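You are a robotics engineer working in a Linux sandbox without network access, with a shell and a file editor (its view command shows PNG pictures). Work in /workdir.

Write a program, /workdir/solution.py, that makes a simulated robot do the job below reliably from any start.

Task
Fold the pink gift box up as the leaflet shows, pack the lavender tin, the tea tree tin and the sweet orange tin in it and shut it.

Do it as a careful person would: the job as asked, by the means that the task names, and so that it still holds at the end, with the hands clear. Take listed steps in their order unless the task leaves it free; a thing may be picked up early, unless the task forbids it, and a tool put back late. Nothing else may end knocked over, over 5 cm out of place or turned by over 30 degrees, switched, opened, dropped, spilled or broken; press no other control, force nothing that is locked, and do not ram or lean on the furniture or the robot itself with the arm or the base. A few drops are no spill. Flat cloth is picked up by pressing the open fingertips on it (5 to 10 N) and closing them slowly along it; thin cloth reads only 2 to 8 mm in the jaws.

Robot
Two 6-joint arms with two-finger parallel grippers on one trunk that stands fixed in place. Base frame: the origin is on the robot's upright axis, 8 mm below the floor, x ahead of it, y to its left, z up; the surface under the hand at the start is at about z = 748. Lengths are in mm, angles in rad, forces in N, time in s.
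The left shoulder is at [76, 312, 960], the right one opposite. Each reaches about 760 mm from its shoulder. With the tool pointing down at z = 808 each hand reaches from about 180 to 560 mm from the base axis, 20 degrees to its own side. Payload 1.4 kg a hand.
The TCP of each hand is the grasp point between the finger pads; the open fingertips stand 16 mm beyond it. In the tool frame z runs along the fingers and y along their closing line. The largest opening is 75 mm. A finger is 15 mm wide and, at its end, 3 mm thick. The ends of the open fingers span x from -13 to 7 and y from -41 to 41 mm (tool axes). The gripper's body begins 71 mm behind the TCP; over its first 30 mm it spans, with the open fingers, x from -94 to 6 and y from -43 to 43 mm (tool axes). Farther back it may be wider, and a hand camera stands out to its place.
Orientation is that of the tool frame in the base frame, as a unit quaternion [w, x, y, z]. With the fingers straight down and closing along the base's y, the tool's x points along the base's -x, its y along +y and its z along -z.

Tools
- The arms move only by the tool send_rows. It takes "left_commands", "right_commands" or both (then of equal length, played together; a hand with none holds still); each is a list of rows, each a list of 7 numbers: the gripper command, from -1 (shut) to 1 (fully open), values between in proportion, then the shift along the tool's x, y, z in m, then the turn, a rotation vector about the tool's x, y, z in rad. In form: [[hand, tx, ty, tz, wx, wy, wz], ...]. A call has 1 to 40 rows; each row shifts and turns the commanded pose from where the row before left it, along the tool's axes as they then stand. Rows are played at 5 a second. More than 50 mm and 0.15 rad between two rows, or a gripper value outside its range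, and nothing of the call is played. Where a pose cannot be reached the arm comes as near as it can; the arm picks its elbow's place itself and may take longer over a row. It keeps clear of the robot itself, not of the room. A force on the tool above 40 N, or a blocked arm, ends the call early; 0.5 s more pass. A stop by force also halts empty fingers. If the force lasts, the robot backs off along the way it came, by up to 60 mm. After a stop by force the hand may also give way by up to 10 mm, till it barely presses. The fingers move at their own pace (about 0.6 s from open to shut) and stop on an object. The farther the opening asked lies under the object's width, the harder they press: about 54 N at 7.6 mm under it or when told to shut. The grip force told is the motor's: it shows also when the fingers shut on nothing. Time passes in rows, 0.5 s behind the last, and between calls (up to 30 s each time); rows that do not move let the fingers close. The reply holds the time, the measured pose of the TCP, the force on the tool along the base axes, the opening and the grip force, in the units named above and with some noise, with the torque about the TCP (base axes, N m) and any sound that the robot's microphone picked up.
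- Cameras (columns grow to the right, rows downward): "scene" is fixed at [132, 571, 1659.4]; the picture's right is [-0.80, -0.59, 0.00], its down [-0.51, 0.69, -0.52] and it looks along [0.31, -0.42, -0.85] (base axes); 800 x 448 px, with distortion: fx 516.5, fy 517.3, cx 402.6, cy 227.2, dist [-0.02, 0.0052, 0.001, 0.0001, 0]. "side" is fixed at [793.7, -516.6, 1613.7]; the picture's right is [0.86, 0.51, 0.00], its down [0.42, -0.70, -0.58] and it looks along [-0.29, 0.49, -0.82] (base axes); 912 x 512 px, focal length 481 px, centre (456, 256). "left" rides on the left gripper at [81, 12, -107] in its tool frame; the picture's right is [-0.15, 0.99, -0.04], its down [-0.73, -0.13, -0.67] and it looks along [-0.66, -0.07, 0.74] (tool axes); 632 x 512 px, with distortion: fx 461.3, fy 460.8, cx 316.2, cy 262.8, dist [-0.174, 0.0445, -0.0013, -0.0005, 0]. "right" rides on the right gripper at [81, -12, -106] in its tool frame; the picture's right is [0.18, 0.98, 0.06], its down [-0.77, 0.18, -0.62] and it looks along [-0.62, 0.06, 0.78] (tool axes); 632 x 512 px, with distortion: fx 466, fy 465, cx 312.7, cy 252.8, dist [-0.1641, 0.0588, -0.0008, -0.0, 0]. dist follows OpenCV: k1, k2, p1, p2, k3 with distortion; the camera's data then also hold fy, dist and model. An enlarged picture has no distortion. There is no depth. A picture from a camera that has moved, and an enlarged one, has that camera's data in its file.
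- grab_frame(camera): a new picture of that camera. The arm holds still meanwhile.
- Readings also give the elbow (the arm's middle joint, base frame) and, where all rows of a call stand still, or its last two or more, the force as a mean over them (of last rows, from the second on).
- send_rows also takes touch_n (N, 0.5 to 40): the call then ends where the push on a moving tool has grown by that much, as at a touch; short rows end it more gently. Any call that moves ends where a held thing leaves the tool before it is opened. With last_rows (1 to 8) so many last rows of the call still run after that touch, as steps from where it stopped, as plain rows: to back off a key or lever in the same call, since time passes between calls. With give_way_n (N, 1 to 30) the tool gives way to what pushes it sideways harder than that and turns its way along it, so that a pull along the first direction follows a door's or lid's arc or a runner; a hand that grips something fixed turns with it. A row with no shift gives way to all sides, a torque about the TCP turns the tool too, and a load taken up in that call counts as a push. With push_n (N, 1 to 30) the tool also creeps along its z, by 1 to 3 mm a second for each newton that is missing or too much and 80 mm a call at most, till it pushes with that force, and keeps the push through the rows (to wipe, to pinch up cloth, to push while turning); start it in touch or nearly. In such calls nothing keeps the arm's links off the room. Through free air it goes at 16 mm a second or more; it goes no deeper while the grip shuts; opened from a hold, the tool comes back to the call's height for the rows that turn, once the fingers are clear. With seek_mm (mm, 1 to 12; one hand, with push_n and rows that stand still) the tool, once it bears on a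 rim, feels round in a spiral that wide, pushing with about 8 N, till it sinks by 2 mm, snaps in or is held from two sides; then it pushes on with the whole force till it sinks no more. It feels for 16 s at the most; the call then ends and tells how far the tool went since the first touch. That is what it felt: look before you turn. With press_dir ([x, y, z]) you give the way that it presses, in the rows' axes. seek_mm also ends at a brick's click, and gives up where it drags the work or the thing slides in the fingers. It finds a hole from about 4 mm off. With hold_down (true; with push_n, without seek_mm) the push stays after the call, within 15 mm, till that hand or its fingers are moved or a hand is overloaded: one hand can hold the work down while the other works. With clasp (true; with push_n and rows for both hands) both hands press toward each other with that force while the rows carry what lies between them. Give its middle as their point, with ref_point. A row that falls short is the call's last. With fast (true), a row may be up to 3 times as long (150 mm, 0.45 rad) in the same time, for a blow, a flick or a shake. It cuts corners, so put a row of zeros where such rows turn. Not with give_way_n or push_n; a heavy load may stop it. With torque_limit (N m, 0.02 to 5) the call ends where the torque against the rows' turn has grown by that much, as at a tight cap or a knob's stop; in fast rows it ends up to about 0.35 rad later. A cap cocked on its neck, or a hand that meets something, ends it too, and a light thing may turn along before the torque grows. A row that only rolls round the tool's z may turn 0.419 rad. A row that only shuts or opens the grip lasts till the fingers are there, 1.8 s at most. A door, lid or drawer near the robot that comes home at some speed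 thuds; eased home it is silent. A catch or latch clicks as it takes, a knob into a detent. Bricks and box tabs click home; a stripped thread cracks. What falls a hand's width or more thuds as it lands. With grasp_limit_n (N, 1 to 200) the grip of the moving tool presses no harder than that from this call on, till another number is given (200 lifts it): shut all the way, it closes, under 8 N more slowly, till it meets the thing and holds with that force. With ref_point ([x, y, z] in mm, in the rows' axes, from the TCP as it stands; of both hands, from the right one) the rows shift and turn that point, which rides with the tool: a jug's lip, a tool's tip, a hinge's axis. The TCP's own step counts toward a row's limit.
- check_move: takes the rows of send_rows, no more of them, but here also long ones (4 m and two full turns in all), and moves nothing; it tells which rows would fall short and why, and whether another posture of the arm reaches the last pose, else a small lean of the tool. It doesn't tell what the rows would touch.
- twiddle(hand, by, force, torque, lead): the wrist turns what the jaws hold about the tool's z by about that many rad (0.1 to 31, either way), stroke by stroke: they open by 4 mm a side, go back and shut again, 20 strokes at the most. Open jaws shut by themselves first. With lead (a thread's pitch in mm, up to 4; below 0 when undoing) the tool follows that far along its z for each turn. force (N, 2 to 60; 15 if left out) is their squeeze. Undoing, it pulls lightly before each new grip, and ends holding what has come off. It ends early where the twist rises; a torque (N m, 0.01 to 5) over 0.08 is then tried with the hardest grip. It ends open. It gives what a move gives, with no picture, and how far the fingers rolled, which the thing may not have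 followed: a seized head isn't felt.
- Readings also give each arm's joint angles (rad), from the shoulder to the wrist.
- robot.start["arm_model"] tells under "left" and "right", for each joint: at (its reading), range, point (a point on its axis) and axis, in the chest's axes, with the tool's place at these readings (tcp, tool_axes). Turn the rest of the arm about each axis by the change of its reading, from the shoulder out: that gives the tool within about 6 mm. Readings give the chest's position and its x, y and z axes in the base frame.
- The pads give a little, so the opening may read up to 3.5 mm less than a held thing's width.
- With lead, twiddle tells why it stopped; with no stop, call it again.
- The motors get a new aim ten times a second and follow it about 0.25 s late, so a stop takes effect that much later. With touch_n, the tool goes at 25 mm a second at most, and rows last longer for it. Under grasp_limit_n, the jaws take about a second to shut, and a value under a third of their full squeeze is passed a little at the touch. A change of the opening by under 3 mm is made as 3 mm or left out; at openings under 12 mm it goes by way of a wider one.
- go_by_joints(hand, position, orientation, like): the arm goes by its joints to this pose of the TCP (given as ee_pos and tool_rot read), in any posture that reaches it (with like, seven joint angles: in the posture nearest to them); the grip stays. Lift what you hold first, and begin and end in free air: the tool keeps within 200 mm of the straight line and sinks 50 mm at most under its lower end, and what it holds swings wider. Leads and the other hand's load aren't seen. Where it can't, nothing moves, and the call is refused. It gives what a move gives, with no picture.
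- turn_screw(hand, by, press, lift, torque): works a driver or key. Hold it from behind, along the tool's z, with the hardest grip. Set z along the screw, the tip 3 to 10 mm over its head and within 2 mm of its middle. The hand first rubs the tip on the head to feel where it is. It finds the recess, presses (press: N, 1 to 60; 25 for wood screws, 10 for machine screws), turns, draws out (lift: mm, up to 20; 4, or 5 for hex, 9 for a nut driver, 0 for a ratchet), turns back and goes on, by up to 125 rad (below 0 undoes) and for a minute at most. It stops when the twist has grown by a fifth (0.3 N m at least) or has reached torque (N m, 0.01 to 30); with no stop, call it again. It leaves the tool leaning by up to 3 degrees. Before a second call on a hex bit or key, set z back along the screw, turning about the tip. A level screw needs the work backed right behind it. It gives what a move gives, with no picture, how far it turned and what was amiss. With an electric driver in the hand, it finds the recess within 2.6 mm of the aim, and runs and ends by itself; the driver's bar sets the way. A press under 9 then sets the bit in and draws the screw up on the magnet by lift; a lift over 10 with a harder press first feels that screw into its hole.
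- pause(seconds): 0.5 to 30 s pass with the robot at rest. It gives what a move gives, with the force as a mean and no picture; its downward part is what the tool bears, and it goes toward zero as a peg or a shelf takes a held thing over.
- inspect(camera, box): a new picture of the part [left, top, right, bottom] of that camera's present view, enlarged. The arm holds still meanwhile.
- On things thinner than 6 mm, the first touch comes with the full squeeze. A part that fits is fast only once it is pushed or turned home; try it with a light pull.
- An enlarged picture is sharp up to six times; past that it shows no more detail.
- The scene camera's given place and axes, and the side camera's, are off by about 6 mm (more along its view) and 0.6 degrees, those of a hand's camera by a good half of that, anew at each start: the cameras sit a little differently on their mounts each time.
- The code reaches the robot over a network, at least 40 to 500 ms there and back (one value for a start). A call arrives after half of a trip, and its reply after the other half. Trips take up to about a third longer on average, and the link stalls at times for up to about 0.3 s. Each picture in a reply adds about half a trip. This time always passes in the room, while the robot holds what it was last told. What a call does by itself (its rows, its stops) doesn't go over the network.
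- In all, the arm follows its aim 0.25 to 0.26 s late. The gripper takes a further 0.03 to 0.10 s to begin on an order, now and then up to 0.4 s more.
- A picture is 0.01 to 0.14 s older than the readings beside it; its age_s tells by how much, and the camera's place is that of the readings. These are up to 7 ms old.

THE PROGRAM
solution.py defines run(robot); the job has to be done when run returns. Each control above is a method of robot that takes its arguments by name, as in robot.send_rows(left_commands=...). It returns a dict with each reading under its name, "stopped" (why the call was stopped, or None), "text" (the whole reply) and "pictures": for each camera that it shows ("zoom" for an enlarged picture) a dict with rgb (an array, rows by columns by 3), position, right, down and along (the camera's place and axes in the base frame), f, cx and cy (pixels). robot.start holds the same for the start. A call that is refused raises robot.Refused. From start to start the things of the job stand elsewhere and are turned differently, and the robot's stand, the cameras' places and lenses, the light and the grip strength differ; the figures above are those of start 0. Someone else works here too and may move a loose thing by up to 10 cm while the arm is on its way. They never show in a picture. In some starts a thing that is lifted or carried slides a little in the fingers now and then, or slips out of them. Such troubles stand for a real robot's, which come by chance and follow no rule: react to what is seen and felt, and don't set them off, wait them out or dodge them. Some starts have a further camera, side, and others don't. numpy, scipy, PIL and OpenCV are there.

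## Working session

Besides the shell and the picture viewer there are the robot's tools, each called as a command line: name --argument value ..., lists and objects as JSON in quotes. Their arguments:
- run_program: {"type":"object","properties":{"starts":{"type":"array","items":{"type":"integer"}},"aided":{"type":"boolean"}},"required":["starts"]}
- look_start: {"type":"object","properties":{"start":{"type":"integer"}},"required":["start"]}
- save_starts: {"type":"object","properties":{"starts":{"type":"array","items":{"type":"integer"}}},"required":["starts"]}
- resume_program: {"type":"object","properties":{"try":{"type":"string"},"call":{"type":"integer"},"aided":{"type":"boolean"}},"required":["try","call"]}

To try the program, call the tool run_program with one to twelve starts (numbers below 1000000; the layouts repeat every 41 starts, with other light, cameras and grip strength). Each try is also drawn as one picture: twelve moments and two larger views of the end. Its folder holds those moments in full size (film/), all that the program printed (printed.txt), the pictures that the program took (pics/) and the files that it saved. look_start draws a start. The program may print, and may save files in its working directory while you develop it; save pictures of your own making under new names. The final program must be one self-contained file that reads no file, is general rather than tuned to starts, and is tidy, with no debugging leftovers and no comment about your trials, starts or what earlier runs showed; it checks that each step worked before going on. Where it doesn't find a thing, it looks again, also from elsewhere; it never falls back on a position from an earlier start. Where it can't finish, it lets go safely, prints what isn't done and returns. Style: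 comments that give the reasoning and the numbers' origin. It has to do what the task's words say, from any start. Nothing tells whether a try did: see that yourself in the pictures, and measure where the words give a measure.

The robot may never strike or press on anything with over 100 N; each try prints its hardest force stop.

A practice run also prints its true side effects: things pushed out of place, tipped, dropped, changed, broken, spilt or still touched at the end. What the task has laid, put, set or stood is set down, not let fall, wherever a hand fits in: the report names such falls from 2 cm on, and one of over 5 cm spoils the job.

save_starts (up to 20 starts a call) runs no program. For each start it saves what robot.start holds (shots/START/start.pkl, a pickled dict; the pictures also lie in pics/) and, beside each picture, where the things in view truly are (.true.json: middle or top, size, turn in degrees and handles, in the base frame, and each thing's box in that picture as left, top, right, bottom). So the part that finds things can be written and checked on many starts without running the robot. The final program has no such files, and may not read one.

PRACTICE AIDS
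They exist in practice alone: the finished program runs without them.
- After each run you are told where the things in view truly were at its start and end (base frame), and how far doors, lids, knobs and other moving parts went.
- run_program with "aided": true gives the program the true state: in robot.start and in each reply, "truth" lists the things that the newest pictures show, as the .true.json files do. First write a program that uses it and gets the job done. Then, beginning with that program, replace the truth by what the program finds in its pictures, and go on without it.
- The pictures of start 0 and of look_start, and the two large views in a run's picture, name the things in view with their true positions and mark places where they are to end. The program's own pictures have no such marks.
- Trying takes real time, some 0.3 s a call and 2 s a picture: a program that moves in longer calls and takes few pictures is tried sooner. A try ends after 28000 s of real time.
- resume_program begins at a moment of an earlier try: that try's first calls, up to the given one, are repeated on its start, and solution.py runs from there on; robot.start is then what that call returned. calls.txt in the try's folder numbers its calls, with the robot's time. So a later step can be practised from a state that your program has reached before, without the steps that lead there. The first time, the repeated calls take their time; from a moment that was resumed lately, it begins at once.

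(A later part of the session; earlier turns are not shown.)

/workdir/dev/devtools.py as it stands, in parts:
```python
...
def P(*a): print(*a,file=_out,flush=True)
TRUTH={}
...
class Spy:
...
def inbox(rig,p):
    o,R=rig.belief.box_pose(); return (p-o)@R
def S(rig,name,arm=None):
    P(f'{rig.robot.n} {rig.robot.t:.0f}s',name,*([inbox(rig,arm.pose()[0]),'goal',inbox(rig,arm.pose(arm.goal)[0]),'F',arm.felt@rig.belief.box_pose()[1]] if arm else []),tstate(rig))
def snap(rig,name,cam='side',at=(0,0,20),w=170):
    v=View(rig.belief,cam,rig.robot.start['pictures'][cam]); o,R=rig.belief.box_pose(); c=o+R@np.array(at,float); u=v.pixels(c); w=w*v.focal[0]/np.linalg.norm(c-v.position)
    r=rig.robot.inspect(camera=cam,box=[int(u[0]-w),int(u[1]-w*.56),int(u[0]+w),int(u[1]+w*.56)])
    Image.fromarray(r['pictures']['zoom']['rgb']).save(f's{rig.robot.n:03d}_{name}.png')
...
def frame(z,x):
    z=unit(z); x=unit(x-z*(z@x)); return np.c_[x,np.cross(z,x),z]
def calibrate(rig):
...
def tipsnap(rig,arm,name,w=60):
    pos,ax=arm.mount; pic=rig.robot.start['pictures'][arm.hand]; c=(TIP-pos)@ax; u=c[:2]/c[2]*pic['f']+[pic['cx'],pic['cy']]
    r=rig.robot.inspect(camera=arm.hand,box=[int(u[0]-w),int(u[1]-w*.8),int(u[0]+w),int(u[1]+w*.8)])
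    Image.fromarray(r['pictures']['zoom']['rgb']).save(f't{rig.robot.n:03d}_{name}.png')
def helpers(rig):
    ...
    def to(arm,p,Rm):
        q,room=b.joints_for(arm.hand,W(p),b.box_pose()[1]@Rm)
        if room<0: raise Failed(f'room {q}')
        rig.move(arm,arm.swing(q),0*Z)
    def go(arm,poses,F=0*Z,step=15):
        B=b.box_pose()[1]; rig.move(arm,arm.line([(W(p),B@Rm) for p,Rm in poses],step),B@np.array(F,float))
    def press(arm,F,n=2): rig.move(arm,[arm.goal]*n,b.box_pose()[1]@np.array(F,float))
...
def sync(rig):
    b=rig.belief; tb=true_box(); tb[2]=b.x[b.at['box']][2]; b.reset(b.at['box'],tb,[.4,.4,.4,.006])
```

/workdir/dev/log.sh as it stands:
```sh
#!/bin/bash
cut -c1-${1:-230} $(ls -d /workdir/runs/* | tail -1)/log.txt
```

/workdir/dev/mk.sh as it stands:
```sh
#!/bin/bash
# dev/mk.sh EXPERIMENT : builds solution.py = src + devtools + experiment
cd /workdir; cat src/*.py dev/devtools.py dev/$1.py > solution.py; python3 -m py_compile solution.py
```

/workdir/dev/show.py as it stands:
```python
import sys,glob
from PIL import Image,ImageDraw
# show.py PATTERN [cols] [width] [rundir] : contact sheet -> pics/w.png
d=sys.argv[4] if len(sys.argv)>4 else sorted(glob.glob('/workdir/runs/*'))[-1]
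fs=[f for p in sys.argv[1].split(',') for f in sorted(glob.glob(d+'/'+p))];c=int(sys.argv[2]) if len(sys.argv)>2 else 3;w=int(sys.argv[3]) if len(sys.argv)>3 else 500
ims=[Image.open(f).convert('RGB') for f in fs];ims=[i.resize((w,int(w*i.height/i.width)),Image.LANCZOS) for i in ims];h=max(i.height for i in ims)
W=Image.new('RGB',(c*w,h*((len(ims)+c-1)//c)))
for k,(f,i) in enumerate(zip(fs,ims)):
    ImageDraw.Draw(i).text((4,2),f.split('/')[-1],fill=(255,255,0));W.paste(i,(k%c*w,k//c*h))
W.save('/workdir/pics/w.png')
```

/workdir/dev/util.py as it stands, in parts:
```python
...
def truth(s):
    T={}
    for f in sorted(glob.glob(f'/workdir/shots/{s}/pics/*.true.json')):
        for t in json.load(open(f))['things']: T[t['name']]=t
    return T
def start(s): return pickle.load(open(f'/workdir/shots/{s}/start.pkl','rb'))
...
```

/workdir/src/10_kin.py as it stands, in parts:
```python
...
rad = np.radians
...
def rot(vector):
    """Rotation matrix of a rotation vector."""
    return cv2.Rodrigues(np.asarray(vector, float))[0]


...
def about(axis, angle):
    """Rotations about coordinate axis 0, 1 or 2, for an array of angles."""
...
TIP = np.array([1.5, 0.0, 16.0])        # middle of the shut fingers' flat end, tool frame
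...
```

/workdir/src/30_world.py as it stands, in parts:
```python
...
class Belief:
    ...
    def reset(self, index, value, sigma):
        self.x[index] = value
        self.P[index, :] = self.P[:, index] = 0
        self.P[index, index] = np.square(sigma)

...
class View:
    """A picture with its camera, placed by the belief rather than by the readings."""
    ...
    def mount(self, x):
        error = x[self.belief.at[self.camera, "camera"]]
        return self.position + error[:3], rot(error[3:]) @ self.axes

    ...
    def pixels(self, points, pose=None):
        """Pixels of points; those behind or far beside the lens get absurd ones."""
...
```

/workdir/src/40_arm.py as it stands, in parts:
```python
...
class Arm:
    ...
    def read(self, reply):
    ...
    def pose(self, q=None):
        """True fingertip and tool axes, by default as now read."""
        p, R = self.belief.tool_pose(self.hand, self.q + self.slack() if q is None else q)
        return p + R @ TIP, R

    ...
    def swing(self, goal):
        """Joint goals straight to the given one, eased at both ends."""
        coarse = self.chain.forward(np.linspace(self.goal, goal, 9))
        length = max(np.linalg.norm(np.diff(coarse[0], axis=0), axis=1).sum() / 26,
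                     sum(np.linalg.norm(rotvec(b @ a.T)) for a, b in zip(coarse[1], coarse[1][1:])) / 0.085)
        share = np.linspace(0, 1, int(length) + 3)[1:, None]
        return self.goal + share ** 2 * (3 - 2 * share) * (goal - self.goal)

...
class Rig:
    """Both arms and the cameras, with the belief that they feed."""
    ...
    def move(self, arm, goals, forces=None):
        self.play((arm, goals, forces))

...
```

run_program --starts '[8]' --aided true

```text
start 8: the program ran to its end; ended at 214 s after 165 calls; force stops 0; side effects: gift box is still touched; picture: runs/030_start8/film.png
truly, at the start (base frame, mm): pink gift box middle [405.0, -35.0, 744.0], turned 163.0 degrees; lavender tin middle [367.0, 343.0, 756.0], turned 120.0 degrees; pink gift box inside top [405.0, -37.0, 745.0], turned 163.0 degrees; tea tree tin middle [438.0, 311.0, 756.0], turned 38.0 degrees; sweet orange tin middle [294.0, 413.0, 756.0], turned -165.0 degrees; pink gift box right side middle [290.0, 0.0, 744.0], turned to 0.0 degrees (shut 90.0, open 0.0); pink gift box right front ear middle [316.0, 84.0, 744.0], turned to -0.0 degrees (shut 90.0, open 0.0); pink gift box right back ear middle [265.0, -81.0, 744.0], turned to 0.0 degrees (shut 90.0, open 0.0); tin tray middle [385.0, 348.0, 748.0], turned -132.0 degrees; pink gift box front wall middle [431.0, 47.0, 744.0], turned to -0.0 degrees (shut 90.0, open 0.0); pink gift box wall top middle [439.0, 73.0, 744.0], turned to -0.0 degrees (shut 90.0, open 0.0); pink gift box back wall middle [380.0, -117.0, 744.0], turned to -0.0 degrees (shut 90.0, open 0.0); pink gift box inner wall middle [447.0, 98.0, 744.0], turned to -0.0 degrees (shut 90.0, open 0.0); pink gift box right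 lid wing middle [251.0, -164.0, 744.0], turned to 0.0 degrees (shut 90.0, open 0.0); pink gift box lid middle [356.0, -194.0, 744.0], turned to -0.0 degrees (shut 90.0, open 0.0); pink gift box left side middle [520.0, -71.0, 744.0], turned to 0.0 degrees (shut 90.0, open 0.0)
truly, at the end (base frame, mm): pink gift box middle [406.0, -36.0, 744.0], turned 163.0 degrees; pink gift box inside top [406.0, -37.0, 745.0], turned 163.0 degrees; tea tree tin middle [438.0, 311.0, 756.0], turned 38.0 degrees; sweet orange tin middle [294.0, 413.0, 756.0], turned -165.0 degrees; pink gift box front wall middle [431.0, 46.0, 744.0], turned to 0.0 degrees (shut 90.0, open 0.0); pink gift box wall top middle [439.0, 72.0, 744.0], turned to -0.0 degrees (shut 90.0, open 0.0); pink gift box inner wall middle [447.0, 98.0, 744.0], turned to -0.0 degrees (shut 90.0, open 0.0); pink gift box right front ear middle [317.0, 83.0, 744.0], turned to 0.0 degrees (shut 90.0, open 0.0); pink gift box right side middle [291.0, -1.0, 744.0], turned to 0.0 degrees (shut 90.0, open 0.0); pink gift box lid flap middle [336.0, -268.0, 744.0], turned to 0.5 degrees (shut 90.0, open 0.0); pink gift box back wall middle [381.0, -118.0, 744.0], turned to -0.0 degrees (shut 90.0, open 0.0); pink gift box left front ear middle [547.0, 13.0, 744.0], turned to 0.0 degrees (shut 90.0, open 0.0); pink gift box left side middle [522.0, -71.0, 744.0], turned to 0.0 degrees (shut 90.0, open 0.0); pink gift box lid middle [358.0, -195.0, 744.0], turned to 0.0 degrees (shut 90.0, open 0.0); pink gift box right back ear middle [267.0, -81.0, 752.0], turned to 17.9 degrees (shut 90.0, open 0.0); pink gift box left back ear middle [503.0, -132.0, 770.0], turned to 79.2 degrees (shut 90.0, open 0.0)
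truly, parts that move: pink gift box right side turns from 90 (shut) to 0 (open) degrees: 0 at the start, 0 to 0.2 on the way, 0 at the end; pink gift box right front ear turns from 90 (shut) to 0 (open) degrees: -0 at the start, -0 to -0 on the way, 0 at the end; pink gift box right back ear turns from 90 (shut) to 0 (open) degrees: 0 at the start, 0 to 44.8 on the way, 17.9 at the end; pink gift box front wall turns from 90 (shut) to 0 (open) degrees: -0 at the start, -0 to -0 on the way, 0 at the end; pink gift box wall top turns from 90 (shut) to 0 (open) degrees: -0 at the start, -0 to -0 on the way, -0 at the end; pink gift box back wall turns from 90 (shut) to 0 (open) degrees: -0 at the start, -0 to 10.6 on the way, -0 at the end; pink gift box inner wall turns from 90 (shut) to 0 (open) degrees: -0 at the start, -0 to -0 on the way, -0 at the end; pink gift box right lid wing turns from 90 (shut) to 0 (open) degrees: 0 at the start, 0 to 0 on the way, -0 at the end
```

```bash
cd /workdir && dev/log.sh 170 | tail -n +9
```

```text
34 52s L press [ 21.7 -47.2   0.2] goal [ 20. -45.   1.] F [ 2.3 -2.2 23. ] box[405, -35, 744] 163 t0 
TRIAL back ear- 15 4 0.8
40 58s down [-116.1  123.4    2.5] goal [-118.   123.     0.5] F [-0.6  0.5  6.8] box[405, -36, 744] 163 t0 
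42 59s in [-116.7  114.     3. ] goal [-118.   114.     0.5] F [3.8 6.6 3.6] box[405, -35, 744] 163 t0 
44 60s a0 [-117.   113.9    3.2] goal [-118.   114.     0.5] F [1.4 4.9 2.2] box[405, -35, 744] 163 t0 
48 63s a10 [-117.2  113.2    8.9] goal [-118.   113.1   10.2] F [2.2 6.7 1.1] box[406, -35, 744] 163 t0 be-=6
52 66s a20 [-117.3  110.9   18.8] goal [-118.   110.6   19.7] F [5.9 8.3 1. ] box[406, -35, 744] 163 t0 be-=16
56 70s a30 [-117.3  107.2   27.6] goal [-118.   106.5   28.5] F [4.5 8.2 1.1] box[406, -35, 744] 163 t0 be-=26
60 73s a40 [-117.8  103.    35.3] goal [-118.   100.9   36.5] F [3.4 6.7 1.8] box[406, -35, 744] 163 t0 be-=35
64 75s a50 [-117.4   97.5   41.5] goal [-118.    94.    43.4] F [3.1 5.9 1.8] box[406, -35, 744] 163 t0 be-=44
68 78s a60 [-117.6   90.6   47.8] goal [-118.   86.   49.] F [3.2 5.5 1.7] box[406, -35, 744] 163 t0 be-=54
72 81s off box[406, -35, 744] 163 t0 be-=23
76 84s under [-119.2  105.4   12.7] goal [-118.   106.    13.5] F [1.5 0.6 0.3] box[406, -36, 744] 163 t0 be-=23
78 86s p33 [-119.2   97.2   17.8] goal [-118.    98.1   16.2] F [-2.2  0.7 -3. ] box[406, -36, 744] 163 t0 be-=33
80 87s p43 [-119.8   91.4   24.6] goal [-118.    92.9   22.3] F [-0.4  0.7 -2.4] box[406, -36, 744] 163 t0 be-=44
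82 88s p53 [-120.1   85.3   28.9] goal [-118.    86.7   27.3] F [ 1.5  1.7 -1.2] box[406, -36, 744] 163 t0 be-=54
84 90s p63 [-119.9   78.    33.7] goal [-118.    80.    31.5] F [ 2.3  0.9 -1.6] box[406, -36, 744] 163 t0 be-=66
86 91s p73 [-119.6   71.    36.2] goal [-118.    72.9   35.2] F [3.  3.  0.6] box[406, -36, 744] 163 t0 be-=76
88 92s p83 [-119.7   63.3   37.6] goal [-118.    65.3   37.5] F [3.3 2.8 0.3] box[406, -36, 744] 163 t0 be-=86
90 94s p93 [-119.6   56.6   38. ] goal [-118.    56.8   38.5] F [3.4 3.2 0.5] box[406, -36, 744] 163 t0 be-=97
92 95s p103 [-119.6   47.9   36.1] goal [-118.   47.   38.] F [ 4.2  4.6 -0.5] box[406, -36, 744] 163 t0 be-=111
94 96s p113 [-118.5   37.7   35. ] goal [-118.    37.5   35.7] F [4.3 4.4 1.1] box[406, -36, 744] 163 t0 be-=127
96 97s p123 [-118.5   30.6   29.5] goal [-118.    28.5   31.9] F [3.5 4.2 0.4] box[406, -36, 744] 163 t0 be-=140
98 98s p133 [-117.5   23.7   25.3] goal [-118.    20.2   26.6] F [4.1 3.4 1.9] box[406, -36, 744] 163 t0 be-=151
101 101s off box[406, -36, 744] 163 t0 be-=79
TRIAL back ear+ 0 4 1
107 107s down [121.1 125.8  -0.2] goal [118. 123.  -0.] F [0.3 1.  5.7] box[406, -36, 744] 163 t0 be-=79?
109 108s in [118.8 114.4   0.5] goal [118. 114.  -0.] F [0.7 7.1 2.3] box[406, -36, 744] 163 t0 be-=79?
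111 109s a0 [118.8 114.3   0.7] goal [118. 114.  -0.] F [0.7 6.2 0.6] box[406, -36, 744] 163 t0 be-=79?
115 113s a10 [118.8 113.4  10.4] goal [118.  113.1   9.7] F [1.4 6.4 1.2] box[406, -36, 744] 163 t0 be+=10 be-=79?
119 116s a20 [118.7 110.9  19.7] goal [118.  110.6  19.1] F [2.3 7.3 1. ] box[406, -36, 744] 163 t0 be+=20 be-=79?
123 120s a30 [118.7 106.1  29.2] goal [118.  106.5  28. ] F [2.4 5.5 1.7] box[406, -36, 744] 163 t0 be+=31 be-=79?
127 123s a40 [118.8 100.9  36.9] goal [118.  100.9  36. ] F [0.9 5.7 1.9] box[406, -36, 744] 163 t0 be+=40 be-=79?
133 127s off box[406, -36, 744] 163 t0 be+=18 be-=79?
right hand would fall short: row 6, 7 (row 6: the arm would meet the robot's body; short by 7.0 mm and 0.087 rad; no clear posture reaches the last pose from here; it doe
137 130s off box[406, -36, 744] 163 t0 be+=18 be-=79?
TRIAL lid 0 5 1
143 135s down [  3.2 270.3   1.2] goal [ -0.  271.7  -0. ] F [1.6 1.1 6.7] box[406, -36, 744] 163 t0 be+=18? be-=79?
145 137s in [  2.6 262.5   1.9] goal [ -0.  262.7  -0. ] F [2.5 6.8 4.6] box[406, -36, 744] 163 t0 be+=18? be-=79?
147 138s a0 [  2.5 262.6   2. ] goal [ -0.  262.7  -0. ] F [0.8 6.7 3.3] box[406, -36, 744] 163 t0 be+=18? be-=79?
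151 142s a10 [  2.2 260.1  31.1] goal [ -0.  260.   30.4] F [ 2.1  5.8 -0.8] box[406, -36, 744] 163 t0 back=4 lid=5 flap=1 be+=18? be-=79?
155 146s a20 [  2.7 252.8  61. ] goal [ -0.  252.1  59.8] F [1.4 6.1 0.9] box[406, -36, 744] 163 t0 back=9 lid=10 flap=3 be+=18? be-=79?
159 150s a30 [ -2.6 224.6  83.6] goal [ -0.  239.2  87.5] F [2.5 1.8 0. ] box[406, -36, 744] 163 t0 be+=18? be-=79?
163 153s off box[406, -36, 744] 163 t0 be+=18 be-=79?
164 183s wait box[406, -36, 744] 163 t0 be+=18 be-=79?
165 214s wait box[406, -36, 744] 163 t0 be+=18 be-=79?
```

```bash
cd /workdir
cat > dev/e8.py <<'E'
def experiment(rig):
    calibrate(rig); b=rig.belief; L,R=rig.left,rig.right; W,to,go,press=helpers(rig)
    RL=frame([-.3,.7,-.6],X)
    to(L,[50,-55,60],RL)
    for z in (12,1): go(L,[([50,-55,z],RL)])
    press(L,-20*Z); sync(rig)
    u=Y
    lean=lambda a,pitch=0: frame(-Z*np.cos(rad(a))-u*np.sin(rad(a)),X)@about(1,-rad(pitch))
    name,x,edge,r,pitch,push,follow,end='back ear-',-118,114,56,15,4,.8,55
    R0=lean(10,pitch); V=lambda p:p+x*X+2*Z*np.sin(rad(pitch))
    to(R,V(u*(edge+9)+70*Z),R0)
    go(R,[(V(u*(edge+9)+8*Z),R0)]); go(R,[(V(u*(edge+9)),R0)],-3*Z,3); go(R,[(V(u*edge),R0)],-1*Z-u*push,3)
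    for a in range(0,end+1,5):
        d=u*np.cos(rad(a))+Z*np.sin(rad(a))
        go(R,[(V(u*edge+r*(d-u)),rot(X*rad(min(a*follow,35)))@R0)],-d*push+min(a/15,1)*Z,3)
    S(rig,'pried',R)
    press(R,0*Z); p=inbox(rig,R.pose(R.goal)[0]); go(R,[(p+u*30+20*Z,R0)]); S(rig,'off')
    if TRUTH[name]['now']<10: return
    pv=np.array([x,edge-r,0])
    def sweep(a1):
        a0=TRUTH[name]['now']; s=np.sign(a1-a0)
        def at(a,gap=0):
            d=u*np.cos(rad(a))+Z*np.sin(rad(a)); n=s*np.cross(X,d); c=a if s>0 else 180-a; l=s*np.interp(c,[30,90],[45,0])
            depth=np.interp(c,[20,60],[12,16]); w=lean(l)[:,2] if c<90 else -d
            return pv+r*d+w*depth-n*(np.interp(c,[70,100,170],[5,2.5,1.5])+gap),lean(l,pitch),n
        p,Rm,n=at(a0); here=inbox(rig,R.pose(R.goal)[0]); p=p+s*u*20
        go(R,[(here*[1,1,0]+80*Z,Rm),(p*[1,1,0]+s*u*10+80*Z,Rm),(p,Rm)])
        for a in np.linspace(a0,a1,int(abs(a1-a0)/12)+2):
            p,Rm,n=at(a); go(R,[(p,Rm)],n*1,6)
        press(R,n*(5 if abs(a1-90)>80 else 1)); top=TRUTH[name]['now']
        for a in np.linspace(a1,(a0+a1)/2-s*55 if abs(a1-90)>80 else a0-s*10,8): p,Rm,n=at(a,3); go(R,[(p,Rm)])
        P(f'from {a0} to {top} rests',TRUTH[name]['now'],name in rig.robot.fresh)
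    for a in (90,125,180,65,40,0,90,125,180): sweep(a)
    snap(rig,'end')
E
dev/mk.sh e8
```

```text
(no output)
```

run_program --starts '[8,13]' --aided true

```text
start 8: the program ran to its end; ended at 288 s after 387 calls; force stops 0; side effects: gift box is still touched; picture: runs/031_start8/film.png
truly, at the start (base frame, mm): pink gift box middle [405.0, -35.0, 744.0], turned 163.0 degrees; lavender tin middle [367.0, 343.0, 756.0], turned 120.0 degrees; pink gift box inside top [405.0, -37.0, 745.0], turned 163.0 degrees; tea tree tin middle [438.0, 311.0, 756.0], turned 38.0 degrees; sweet orange tin middle [294.0, 413.0, 756.0], turned -165.0 degrees; pink gift box right side middle [290.0, 0.0, 744.0], turned to 0.0 degrees (shut 90.0, open 0.0); pink gift box right front ear middle [316.0, 84.0, 744.0], turned to -0.0 degrees (shut 90.0, open 0.0); pink gift box right back ear middle [265.0, -81.0, 744.0], turned to 0.0 degrees (shut 90.0, open 0.0); tin tray middle [385.0, 348.0, 748.0], turned -132.0 degrees; pink gift box front wall middle [431.0, 47.0, 744.0], turned to -0.0 degrees (shut 90.0, open 0.0); pink gift box wall top middle [439.0, 73.0, 744.0], turned to -0.0 degrees (shut 90.0, open 0.0); pink gift box back wall middle [380.0, -117.0, 744.0], turned to -0.0 degrees (shut 90.0, open 0.0); pink gift box inner wall middle [447.0, 98.0, 744.0], turned to -0.0 degrees (shut 90.0, open 0.0); pink gift box right lid wing middle [251.0, -164.0, 744.0], turned to 0.0 degrees (shut 90.0, open 0.0); pink gift box lid middle [356.0, -194.0, 744.0], turned to -0.0 degrees (shut 90.0, open 0.0); pink gift box left side middle [520.0, -71.0, 744.0], turned to 0.0 degrees (shut 90.0, open 0.0)
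truly, at the end (base frame, mm): pink gift box middle [410.0, -34.0, 744.0], turned 165.0 degrees; pink gift box inside top [409.0, -36.0, 745.0], turned 165.0 degrees; tea tree tin middle [438.0, 311.0, 756.0], turned 38.0 degrees; sweet orange tin middle [294.0, 413.0, 756.0], turned -165.0 degrees; pink gift box left back ear middle [513.0, -117.0, 771.0], turned to 97.7 degrees (shut 90.0, open 0.0); pink gift box front wall middle [431.0, 49.0, 744.0], turned to 0.0 degrees (shut 90.0, open 0.0); pink gift box wall top middle [438.0, 75.0, 744.0], turned to -0.0 degrees (shut 90.0, open 0.0); pink gift box right front ear middle [315.0, 81.0, 744.0], turned to 0.0 degrees (shut 90.0, open 0.0); pink gift box left lid wing middle [473.0, -225.0, 744.0], turned to -0.0 degrees (shut 90.0, open 0.0); pink gift box inner wall middle [445.0, 101.0, 744.0], turned to -0.0 degrees (shut 90.0, open 0.0); pink gift box right side middle [293.0, -4.0, 744.0], turned to 0.0 degrees (shut 90.0, open 0.0); pink gift box left side middle [527.0, -64.0, 744.0], turned to -0.0 degrees (shut 90.0, open 0.0); pink gift box back wall middle [388.0, -117.0, 744.0], turned to -0.0 degrees (shut 90.0, open 0.0); pink gift box lid middle [368.0, -195.0, 744.0], turned to 0.0 degrees (shut 90.0, open 0.0); pink gift box right back ear middle [272.0, -86.0, 744.0], turned to -0.0 degrees (shut 90.0, open 0.0); pink gift box left front ear middle [548.0, 20.0, 744.0], turned to 0.0 degrees (shut 90.0, open 0.0)
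truly, parts that move: pink gift box right side turns from 90 (shut) to 0 (open) degrees: 0 at the start, 0 to 0 on the way, 0 at the end; pink gift box right front ear turns from 90 (shut) to 0 (open) degrees: -0 at the start, -0 to -0 on the way, 0 at the end; pink gift box right back ear turns from 90 (shut) to 0 (open) degrees: 0 at the start, 0 to 0 on the way, -0 at the end; pink gift box front wall turns from 90 (shut) to 0 (open) degrees: -0 at the start, -0 to -0 on the way, 0 at the end; pink gift box wall top turns from 90 (shut) to 0 (open) degrees: -0 at the start, -0 to -0 on the way, -0 at the end; pink gift box back wall turns from 90 (shut) to 0 (open) degrees: -0 at the start, -0 to -0 on the way, -0 at the end; pink gift box inner wall turns from 90 (shut) to 0 (open) degrees: -0 at the start, -0 to -0 on the way, -0 at the end; pink gift box right lid wing turns from 90 (shut) to 0 (open) degrees: 0 at the start, 0 to 0 on the way, 0 at the end

start 13: the program ran to its end; ended at 42 s after 27 calls; force stops 0; side effects: none; picture: runs/031_start13/film.png
truly, at the start (base frame, mm): pink gift box middle [339.0, -30.0, 749.0], turned 175.0 degrees; lavender tin middle [376.0, 262.0, 761.0], turned 176.0 degrees; pink gift box inside top [339.0, -32.0, 750.0], turned 175.0 degrees; tea tree tin middle [330.0, 328.0, 761.0], turned -95.0 degrees; sweet orange tin middle [330.0, 430.0, 761.0], turned 76.0 degrees; pink gift box right side middle [219.0, -21.0, 749.0], turned to 0.0 degrees (shut 90.0, open 0.0); tin tray middle [355.0, 331.0, 753.0], turned 7.0 degrees; pink gift box right front ear middle [226.0, 66.0, 749.0], turned to -0.0 degrees (shut 90.0, open 0.0); pink gift box front wall middle [346.0, 55.0,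 749.0], turned to -0.0 degrees (shut 90.0, open 0.0); pink gift box right back ear middle [212.0, -106.0, 749.0], turned to 0.0 degrees (shut 90.0, open 0.0); pink gift box back wall middle [332.0, -116.0, 749.0], turned to -0.0 degrees (shut 90.0, open 0.0); pink gift box wall top middle [348.0, 82.0, 749.0], turned to -0.0 degrees (shut 90.0, open 0.0); pink gift box inner wall middle [350.0, 109.0, 749.0], turned to -0.0 degrees (shut 90.0, open 0.0); pink gift box right lid wing middle [217.0, -190.0, 749.0], turned to 0.0 degrees (shut 90.0, open 0.0); pink gift box lid middle [326.0, -196.0, 749.0], turned to -0.0 degrees (shut 90.0, open 0.0); pink gift box left side middle [459.0, -40.0, 749.0], turned to 0.0 degrees (shut 90.0, open 0.0)
truly, at the end (base frame, mm): pink gift box middle [339.0, -30.0, 749.0], turned 175.0 degrees; lavender tin middle [376.0, 262.0, 761.0], turned 176.0 degrees; pink gift box inside top [339.0, -32.0, 750.0], turned 175.0 degrees; tea tree tin middle [330.0, 328.0, 761.0], turned -95.0 degrees; sweet orange tin middle [330.0, 430.0, 761.0], turned 76.0 degrees; pink gift box front wall middle [346.0, 55.0, 749.0], turned to -0.0 degrees (shut 90.0, open 0.0); pink gift box right front ear middle [226.0, 66.0, 749.0], turned to -0.0 degrees (shut 90.0, open 0.0); pink gift box wall top middle [348.0, 82.0, 749.0], turned to -0.0 degrees (shut 90.0, open 0.0); pink gift box inner wall middle [350.0, 109.0, 749.0], turned to -0.0 degrees (shut 90.0, open 0.0); pink gift box right side middle [219.0, -21.0, 749.0], turned to 0.0 degrees (shut 90.0, open 0.0); pink gift box back wall middle [332.0, -116.0, 749.0], turned to -0.0 degrees (shut 90.0, open 0.0); pink gift box right back ear middle [212.0, -106.0, 749.0], turned to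 0.0 degrees (shut 90.0, open 0.0); pink gift box left front ear middle [466.0, 47.0, 749.0], turned to -0.0 degrees (shut 90.0, open 0.0); pink gift box left side middle [459.0, -40.0, 749.0], turned to 0.0 degrees (shut 90.0, open 0.0); pink gift box lid flap middle [320.0, -272.0, 749.0], turned to 0.0 degrees (shut 90.0, open 0.0); pink gift box left back ear middle [453.0, -125.0, 749.0], turned to 0.0 degrees (shut 90.0, open 0.0)
truly, parts that move: pink gift box right side turns from 90 (shut) to 0 (open) degrees: 0 at the start, 0 to 0 on the way, 0 at the end; pink gift box right front ear turns from 90 (shut) to 0 (open) degrees: -0 at the start, -0 to -0 on the way, -0 at the end; pink gift box front wall turns from 90 (shut) to 0 (open) degrees: -0 at the start, -0 to -0 on the way, -0 at the end; pink gift box right back ear turns from 90 (shut) to 0 (open) degrees: 0 at the start, 0 to 0 on the way, 0 at the end; pink gift box back wall turns from 90 (shut) to 0 (open) degrees: -0 at the start, -0 to -0 on the way, -0 at the end; pink gift box wall top turns from 90 (shut) to 0 (open) degrees: -0 at the start, -0 to -0 on the way, -0 at the end; pink gift box inner wall turns from 90 (shut) to 0 (open) degrees: -0 at the start, -0 to -0 on the way, -0 at the end; pink gift box right lid wing turns from 90 (shut) to 0 (open) degrees: 0 at the start, 0 to 0 on the way, 0 at the end
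```

```bash
cd /workdir && for d in $(ls -d runs/* | tail -2); do tail -n +9 $d/log.txt | cut -c1-200; done
```

```text
Traceback (most recent call last):
  File "solution.py", line 763, in run
    try: experiment(rig)
         ~~~~~~~~~~^^^^^
  File "solution.py", line 789, in experiment
    for z in (12,1): go(L,[([50,-55,z],RL)])
                     ~~^^^^^^^^^^^^^^^^^^^^^
  File "solution.py", line 777, in go
    B=b.box_pose()[1]; rig.move(arm,arm.line([(W(p),B@Rm) for p,Rm in poses],step),B@np.array(F,float))
                       ~~~~~~~~^^^^^^^^^^^^^^^^^^^^^^^^^^^^^^^^^^^^^^^^^^^^^^^^^^^^^^^^^^^^^^^^^^^^^^^^
  File "solution.py", line 639, in move
    self.play((arm, goals, forces))
    ~~~~~~~~~^^^^^^^^^^^^^^^^^^^^^^
  File "solution.py", line 623, in play
    raise Failed(verdict)
<run_path>.Failed: left hand would fall short: row 1, 2, 3, 4 (row 1: the arm would meet the robot's body; short by 9.0 mm and 0.0 rad; no clear posture reaches the last pose from here; it does with t

66 76s pried [-122.1   90.8   41.5] goal [-118.    90.1   46.4] F [4.9 8.1 1.4] box[409, -33, 744] 165 t0 be-=44
70 80s off box[409, -33, 744] 165 t0 be-=18
from 17.9 to 86.9 rests 45.4 True
from 45.4 to 119.2 rests 64.3 True
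from 64.3 to 172.0 rests 98.8 True
from 98.8 to 44.4 rests 73.8 True
from 73.8 to 23.4 rests 52.7 True
from 52.7 to -0.0 rests 27.2 True
from 27.2 to 88.8 rests 47.1 True
from 47.1 to 119.3 rests 48.5 True
from 48.5 to 172.0 rests 97.7 True
```

```bash
cd /workdir
cat > dev/e9.py <<'E'
def experiment(rig):
    calibrate(rig); b=rig.belief; L,R=rig.left,rig.right; W,to,go,press=helpers(rig)
    RR=frame([-.2,-.3,-1],X)
    to(R,[0,40,60],RR); go(R,[([0,40,12],RR),([0,40,1],RR)]); press(R,-6*Z); S(rig,'pressed',R)
    for x in (10,20,30): go(R,[([x,40+x,1],RR)],-6*Z+[2,2,0],4); S(rig,'drag',R)
    go(R,[([30,70,80],RR)]); sync(rig); rig.move(R,R.swing(rig.home[R]))
    RL=frame([-.3,.75,-.6],X)
    to(L,[20,-45,60],RL)
    for z in (12,1): go(L,[([20,-45,z],RL)])
    press(L,-22*Z); S(rig,'L press',L); sync(rig)
    u=-X; name='side-'; edge=145; r=48.5; y=10; ax=np.cross(u,Z)
    for t,N,h,pitch,yaw in ((-Y,7,6,25,12),(-Y,6,7,30,12),(-Y,8,5,20,10)):
        # the tool's top swings towards +y, so the corner at +y goes down and V is the one at -y
        R0=frame(-Z*np.cos(rad(10))-u*np.sin(rad(10)),t); side=np.sign(R0[:,1]@-u); e=Y
        V=np.array([7 if t@e<0 else -4,2*side,16])
        def ori(p,w): return rot(np.cross(e,-u)*rad(w))@rot(np.cross(Z,e)*rad(p))@R0
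        def pose(c,Rm): return (c+y*Y-Rm@(V-TIP),Rm)
        P('TRIAL',t,N,h,pitch,yaw)
        try:
            A=ori(-2,-yaw)
            to(R,*pose(u*(edge+7)+60*Z,A)); go(R,[pose(u*(edge+7)+8*Z,A)]); go(R,[pose(u*(edge+7)-1*Z,A)],-3*Z,3); S(rig,'down',R)
            go(R,[pose(u*edge-1*Z,A)],-1.5*Z-u*N,3); press(R,-.5*Z-u*N); S(rig,'in',R); tipsnap(rig,R,'in',50)
            tip,Rm=R.pose(); c=inbox(rig,tip+Rm@(V-TIP))-y*Y; P(c)
            for s in (.33,.66,1): go(R,[pose(c+h*s*Z,ori(pitch*s,-yaw))],-u*N+s*Z,5); S(rig,f'lift{s}',R)
            tipsnap(rig,R,'lifted',50)
            for w in (0,yaw,2*yaw): go(R,[pose(c+h*Z,ori(pitch,w))],-u*N+Z,5); S(rig,f'yaw{w}',R)
            tipsnap(rig,R,'yawed',50)
            if TRUTH[name]['now']>2:
              for a in range(12,61,8):
                d=u*np.cos(rad(a))+Z*np.sin(rad(a))
                go(R,[pose(c+r*(d-u),ori(pitch,2*yaw))],-u*5+1.5*Z,3); S(rig,f'a{a}',R)
                if TRUTH[name]['now']<2: break
        except Failed as ex: P(ex)
        press(R,0*Z); p=inbox(rig,R.pose(R.goal)[0]); go(R,[(p+u*25+5*Z,ori(pitch,0)),(p+u*25+50*Z,ori(pitch,0))]); S(rig,'off')
        if TRUTH[name]['now']>4: break
E
dev/mk.sh e9
```

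```text
(no output)
```

run_program --starts '[3]' --aided true

```text
start 3: the program ran to its end; ended at 144 s after 149 calls; force stops 0; side effects: gift box is still touched; picture: runs/032_start3/film.png
truly, at the start (base frame, mm): pink gift box middle [377.0, -166.0, 751.0], turned 171.0 degrees; lavender tin middle [368.0, 188.0, 763.0], turned 4.0 degrees; pink gift box inside top [376.0, -168.0, 752.0], turned 171.0 degrees; tea tree tin middle [371.0, 263.0, 763.0], turned -170.0 degrees; sweet orange tin middle [359.0, 119.0, 763.0], turned 153.0 degrees; tin tray middle [370.0, 193.0, 755.0], turned -16.0 degrees; pink gift box right side middle [258.0, -147.0, 751.0], turned to 0.0 degrees (shut 90.0, open 0.0); pink gift box right front ear middle [272.0, -61.0, 751.0], turned to -0.0 degrees (shut 90.0, open 0.0); pink gift box front wall middle [390.0, -81.0, 751.0], turned to -0.0 degrees (shut 90.0, open 0.0); pink gift box wall top middle [395.0, -54.0, 751.0], turned to -0.0 degrees (shut 90.0, open 0.0); pink gift box inner wall middle [399.0, -28.0, 751.0], turned to -0.0 degrees (shut 90.0, open 0.0); pink gift box right back ear middle [244.0, -231.0, 751.0], turned to 0.0 degrees (shut 90.0, open 0.0); pink gift box back wall middle [363.0, -251.0, 751.0], turned to -0.0 degrees (shut 90.0, open 0.0); pink gift box left side middle [496.0, -185.0, 751.0], turned to 0.0 degrees (shut 90.0, open 0.0); pink gift box left front ear middle [510.0, -99.0, 751.0], turned to -0.0 degrees (shut 90.0, open 0.0); pink gift box right lid wing middle [241.0, -315.0, 751.0], turned to 0.0 degrees (shut 90.0, open 0.0)
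truly, at the end (base frame, mm): pink gift box middle [350.0, -184.0, 751.0], turned 168.0 degrees; lavender tin middle [368.0, 188.0, 763.0], turned 4.0 degrees; pink gift box inside top [349.0, -185.0, 752.0], turned 168.0 degrees; tea tree tin middle [371.0, 263.0, 763.0], turned -170.0 degrees; sweet orange tin middle [359.0, 119.0, 763.0], turned 153.0 degrees; pink gift box front wall middle [367.0, -100.0, 751.0], turned to 0.0 degrees (shut 90.0, open 0.0); pink gift box wall top middle [372.0, -73.0, 751.0], turned to -0.0 degrees (shut 90.0, open 0.0); pink gift box inner wall middle [378.0, -47.0, 751.0], turned to -0.0 degrees (shut 90.0, open 0.0); pink gift box left side middle [464.0, -207.0, 764.0], turned to 31.9 degrees (shut 90.0, open 0.0); pink gift box right front ear middle [249.0, -74.0, 751.0], turned to 0.0 degrees (shut 90.0, open 0.0); pink gift box right side middle [231.0, -160.0, 751.0], turned to 0.0 degrees (shut 90.0, open 0.0); pink gift box left back ear middle [447.0, -291.0, 764.0], turned to 0.0 degrees (shut 90.0, open 0.0); pink gift box left front ear middle [482.0, -122.0, 764.0], turned to 0.0 degrees (shut 90.0, open 0.0); pink gift box back wall middle [332.0, -268.0, 751.0], turned to -0.0 degrees (shut 90.0, open 0.0); pink gift box right back ear middle [215.0, -243.0, 751.0], turned to 0.0 degrees (shut 90.0, open 0.0); pink gift box left lid wing middle [423.0, -371.0, 751.0], turned to 0.0 degrees (shut 90.0, open 0.0)
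truly, parts that move: pink gift box right side turns from 90 (shut) to 0 (open) degrees: 0 at the start, 0 to 0 on the way, 0 at the end; pink gift box right front ear turns from 90 (shut) to 0 (open) degrees: -0 at the start, -0 to -0 on the way, 0 at the end; pink gift box front wall turns from 90 (shut) to 0 (open) degrees: -0 at the start, -0 to -0 on the way, 0 at the end; pink gift box wall top turns from 90 (shut) to 0 (open) degrees: -0 at the start, -0 to -0 on the way, -0 at the end; pink gift box inner wall turns from 90 (shut) to 0 (open) degrees: -0 at the start, -0 to -0 on the way, -0 at the end; pink gift box right back ear turns from 90 (shut) to 0 (open) degrees: 0 at the start, 0 to 0 on the way, 0 at the end; pink gift box back wall turns from 90 (shut) to 0 (open) degrees: -0 at the start, -0 to -0 on the way, -0 at the end; pink gift box left side turns from 90 (shut) to 0 (open) degrees: 0 at the start, 0 to 68.4 on the way, 31.9 at the end
```

```bash
cd /workdir && dev/log.sh 170 | tail -n +9
```

```text
30 45s pressed [ 1.9 41.8  4.8] goal [ 0. 40.  1.] F [ 0.7  2.6 14.2] box[377, -166, 751] 171 t0 
32 46s drag [ 5.8 45.5  4.9] goal [10. 50.  1.] F [-3.5 -2.6  4.2] box[375, -168, 751] 171 t0 
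34 48s drag [14.9 54.9  4.8] goal [20. 60.  1.] F [-2.7 -2.6  4.6] box[366, -174, 751] 171 t0 
36 49s drag [25.1 65.7  4.5] goal [30. 70.  1.] F [-3.8 -1.5  4.5] box[356, -181, 751] 171 t0 
48 63s L press [ 24.1 -48.9  -7.9] goal [ 20. -45.   1.] F [ 1.5 -1.6 22.2] box[354, -182, 751] 171 t0 
TRIAL [-0. -1. -0.] 7 6 25 12
54 70s down [-157.2   19.2    9.9] goal [-155.1   15.    -1.2] F [ 1.2 -0.5  7.6] box[354, -182, 751] 171 t0 
58 73s in [-146.2   18.3    7.9] goal [-148.1   15.    -1.2] F [-9.8 -0.3  3.7] box[354, -182, 751] 171 t0 
[-143.1    3.3    7.9]
61 75s lift0.33 [-136.8   17.2   16. ] goal [-146.1   18.2    8.8] F [-1.6 -1.1  1.9] box[354, -182, 751] 171 t0 
63 76s lift0.66 [-94.2  17.1  15.6] goal [-146.1   18.    10. ] F [3.3 0.8 0.8] box[354, -182, 751] 171 t0 
65 78s lift1 [-99.7  16.1  16.4] goal [-146.    17.7   11.3] F [3.6 0.5 1.1] box[354, -182, 751] 171 t0 
68 81s yaw0 [-98.9  14.   14.5] goal [-145.1   18.2   11.3] F [-2.9  0.2  1. ] box[354, -182, 751] 171 t0 
70 83s yaw12 [-100.1   12.8   13.3] goal [-144.    18.5   11.3] F [-3.5 -0.3  1.9] box[354, -182, 751] 171 t0 
72 85s yaw24 [-101.8   13.2   11.6] goal [-142.9   18.6   11.3] F [-2.3  1.1  2.1] box[354, -182, 751] 171 t0 
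77 89s off box[354, -182, 751] 171 t0 
TRIAL [-0. -1. -0.] 6 7 30 12
83 94s down [-156.1   16.8    6.9] goal [-155.1   15.    -1.2] F [-3.3  0.9  7.3] box[354, -183, 751] 171 t0 
87 96s in [-146.5   17.4    7.9] goal [-148.1   15.    -1.2] F [-5.9  0.6  3.3] box[354, -183, 751] 171 t0 
[-143.4    2.4    8. ]
90 99s lift0.33 [-145.8   15.8   13.1] goal [-146.5   17.2    9.1] F [-5.7 -0.9  1.3] box[354, -183, 751] 171 t0 side-=6
92 101s lift0.66 [-102.8   15.5   15.5] goal [-146.4   16.9   10.5] F [3.8 0.6 0.8] box[354, -183, 751] 171 t0 
94 103s lift1 [-109.5   14.3   16.4] goal [-146.3   16.5   12. ] F [ 4.2 -1.1  0.7] box[354, -183, 751] 171 t0 
97 106s yaw0 [-108.9   12.7   15.4] goal [-145.4   17.    12. ] F [-1.1 -0.4  1.1] box[354, -183, 751] 171 t0 
99 108s yaw12 [-109.3   11.2   14.2] goal [-144.4   17.3   12. ] F [-3.4  0.7  0.3] box[354, -183, 751] 171 t0 
101 110s yaw24 [-110.5   10.9   12.7] goal [-143.4   17.4   12. ] F [-3.3  0.8  1.4] box[354, -183, 751] 171 t0 
106 114s off box[354, -183, 751] 171 t0 
TRIAL [-0. -1. -0.] 8 5 20 10
112 119s down [-155.    17.8    6.9] goal [-154.9   15.1   -1.2] F [1.8 1.6 7.9] box[354, -183, 751] 171 t0 
116 121s in [-145.3   17.9    7.9] goal [-147.9   15.1   -1.2] F [-8.   0.4  2.2] box[354, -183, 751] 171 t0 
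[-142.4    2.8    8.1]
119 123s lift0.33 [-144.5   16.6    9.8] goal [-145.3   17.8    8.8] F [-5.1 -0.2  0.8] box[354, -183, 751] 170 t0 side-=2
121 125s lift0.66 [-143.8   17.7   10.6] goal [-145.2   17.6    9.8] F [-3.5  1.1  0.7] box[353, -183, 751] 170 t0 side-=4
123 126s lift1 [-143.6   18.    13.5] goal [-145.2   17.4   10.9] F [-4.3  0.3 -1.5] box[352, -183, 751] 170 t0 side-=8
126 128s yaw0 [-143.2   19.3   11.4] goal [-144.4   17.8   10.9] F [-10.6   0.   -1.5] box[352, -183, 751] 169 t0 side-=5
128 130s yaw10 [-143.4   21.5   11.2] goal [-143.4   18.1   10.9] F [-10.9   1.8  -1.1] box[351, -184, 751] 169 t0 side-=6
130 132s yaw20 [-145.1   23.9   11.2] goal [-142.5   18.2   10.9] F [-11.3   2.4  -0.6] box[350, -184, 751] 169 t0 side-=7
133 134s a12 [-145.5   24.1   14.1] goal [-141.4   18.2   16. ] F [-7.1  1.9 -2. ] box[350, -184, 751] 169 t0 side-=10
135 135s a20 [-143.2   24.4   21. ] goal [-139.6   18.2   22.5] F [-8.1  3.3 -2.1] box[350, -184, 751] 168 t0 side-=18
137 136s a28 [-139.6   24.6   27.8] goal [-136.8   18.2   28.7] F [-7.6  2.1 -1.2] box[350, -184, 751] 168 t0 side-=28
139 137s a36 [-135.1   24.6   35.2] goal [-133.2   18.2   34.4] F [-6.5  1.9 -1.3] box[350, -184, 751] 168 t0 side-=38
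141 138s a44 [-129.5   24.6   41.1] goal [-128.9   18.2   39.6] F [-7.2  3.1  0.3] box[350, -184, 751] 168 t0 side-=48
143 140s a52 [-120.9   24.4   47.7] goal [-123.9   18.2   44.1] F [-8.5  2.5 -0.3] box[350, -184, 751] 168 t0 side-=61
145 141s a60 [-115.1   24.2   50. ] goal [-118.3   18.2   47.9] F [-5.5  2.3  1. ] box[350, -184, 751] 168 t0 side-=68
149 144s off box[350, -184, 751] 168 t0 side-=32
```

```bash
cd /workdir
dev/log.sh 200 | head -8; ls runs/032_start3/pics | head -20; python3 dev/show.py 'pics/0*_right.png,pics/0*_left.png' 4 380
```

```text
right hand would fall short: row 9, 10, 11 (row 9: the arm would meet the robot's body; short by 14.0 mm and 0.035 rad; no clear posture reaches the last pose from here; it does with the tool turned b
right True (208, 318) 0.14 miss [ 1.8 -1.   1.6] [-2.6 -3.2 -3.6  3.   2.2 -1.7]
right True (176, 286) 0.08 miss [-0.4  1.   0.2] [ 0.4 -9.3  7.9 -8.2 -1.   9.1]
[-0.  -0.4 -0.   1.   0.2  1.1] [ 3.4  0.2  2.9 -0.1 -1.  -0. ] [2.  1.5 0.2]
left False (247, 374) 0.07 miss [-1.1 -0.  -1.7] [ 0.9  2.6  2.2 -0.8 12.8 -0.2]
left False (240, 350) 0.06 miss [-1.6 -0.6 -2.8] [ 1.3  3.9  4.2 -5.   5.6 -0.1]
left False (179, 316) 0.07 miss [ 2.   1.2 -1.5] [ 0.4  0.   7.1 -9.1 -5.3 -1. ]
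[-0.4  0.2 -0.   1.5 -3.3 -1. ] [ 5.3 -4.5  0.8  0.5 -0.8  0. ] [-1.3 -1.   1.5]
000_left.json
000_left.png
000_right.json
000_right.png
000_scene.json
000_scene.png
000_side.json
000_side.png
009_right.json
009_right.png
013_right.json
013_right.png
019_left.json
019_left.png
023_left.json
023_left.png
027_left.json
027_left.png
070_zoom.json
070_zoom.png
```

View /workdir/pics/w.png

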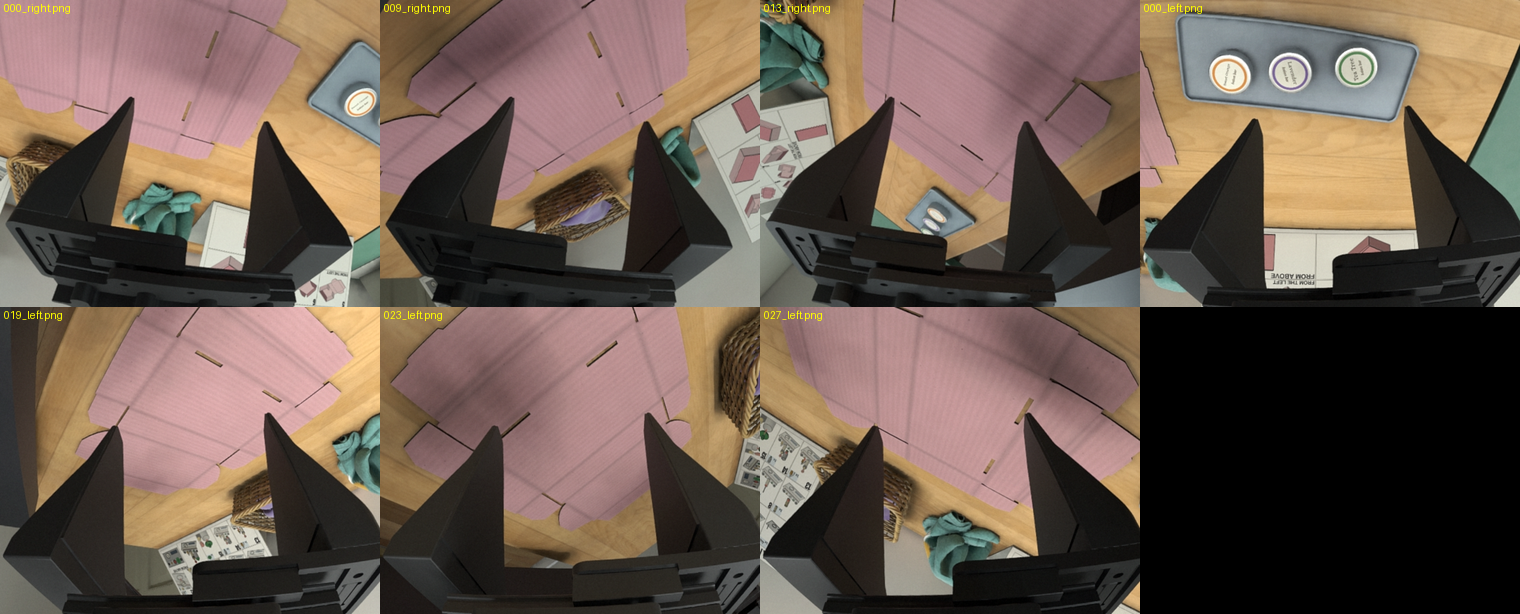

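```bash
cd /workdir && cat > dev/off.py <<'E'
import sys,glob; sys.path.insert(0,'/workdir/dev')
import util,pickle,time
from PIL import Image
exec(''.join(open(f).read() for f in sorted(glob.glob('/workdir/src/*.py'))))
np.set_printoptions(precision=2,suppress=True,linewidth=200)
class Fake:
    Refused=Exception
    def __init__(s,n): s.start=util.start(n)
def offrig(n,box=True):
    rig=Rig(Fake(n))
    if box:
        t=util.truth(n)['pink gift box']; rig.belief.reset(rig.belief.at['box'],np.r_[t['centre'],rad(t['yaw'])],[.4,.4,.4,.006])
    return rig
E
cat > dev/fing0.py <<'E'
exec(open('/workdir/dev/off.py').read())
ims=[]
for n,h in((3,'left'),(3,'right'),(8,'left'),(13,'right')):
    rig=offrig(n); v=View(rig.belief,h,rig.robot.start['pictures'][h],rig.arms[h]); pose=v.mount(rig.belief.x); row=[]
    for s in(-1,1):
        c=v.pixels(np.array([7,s*38,5.]),pose); x0,y0=int(c[0]-50),int(c[1]-50)
        I=cv2.resize(np.clip(v.rgb[y0:y0+100,x0:x0+100]**.6*10,0,255).astype(np.uint8),None,fx=3.6,fy=3.6,interpolation=cv2.INTER_CUBIC)
        for pl in([[7,37.5,-50],[7,37.5,16],[7,39.5,16],[7,44.2,-11],[7,64.5,-50]],[[7,37.5,16],[-4,37.5,16],[-50,37.5,-31]]):
            u=(v.pixels(np.array(pl)*[1,s,1],pose)-[x0,y0]+.5)*3.6-.5; cv2.polylines(I,[u.round().astype(np.int32)],False,(0,255,0),1)
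        row.append(I)
    ims.append(np.hstack(row))
Image.fromarray(np.vstack([np.hstack(ims[:2]),np.hstack(ims[2:])])).save('/workdir/pics/w.png')
E
python3 dev/fing0.py
```

```text
(no output)
```

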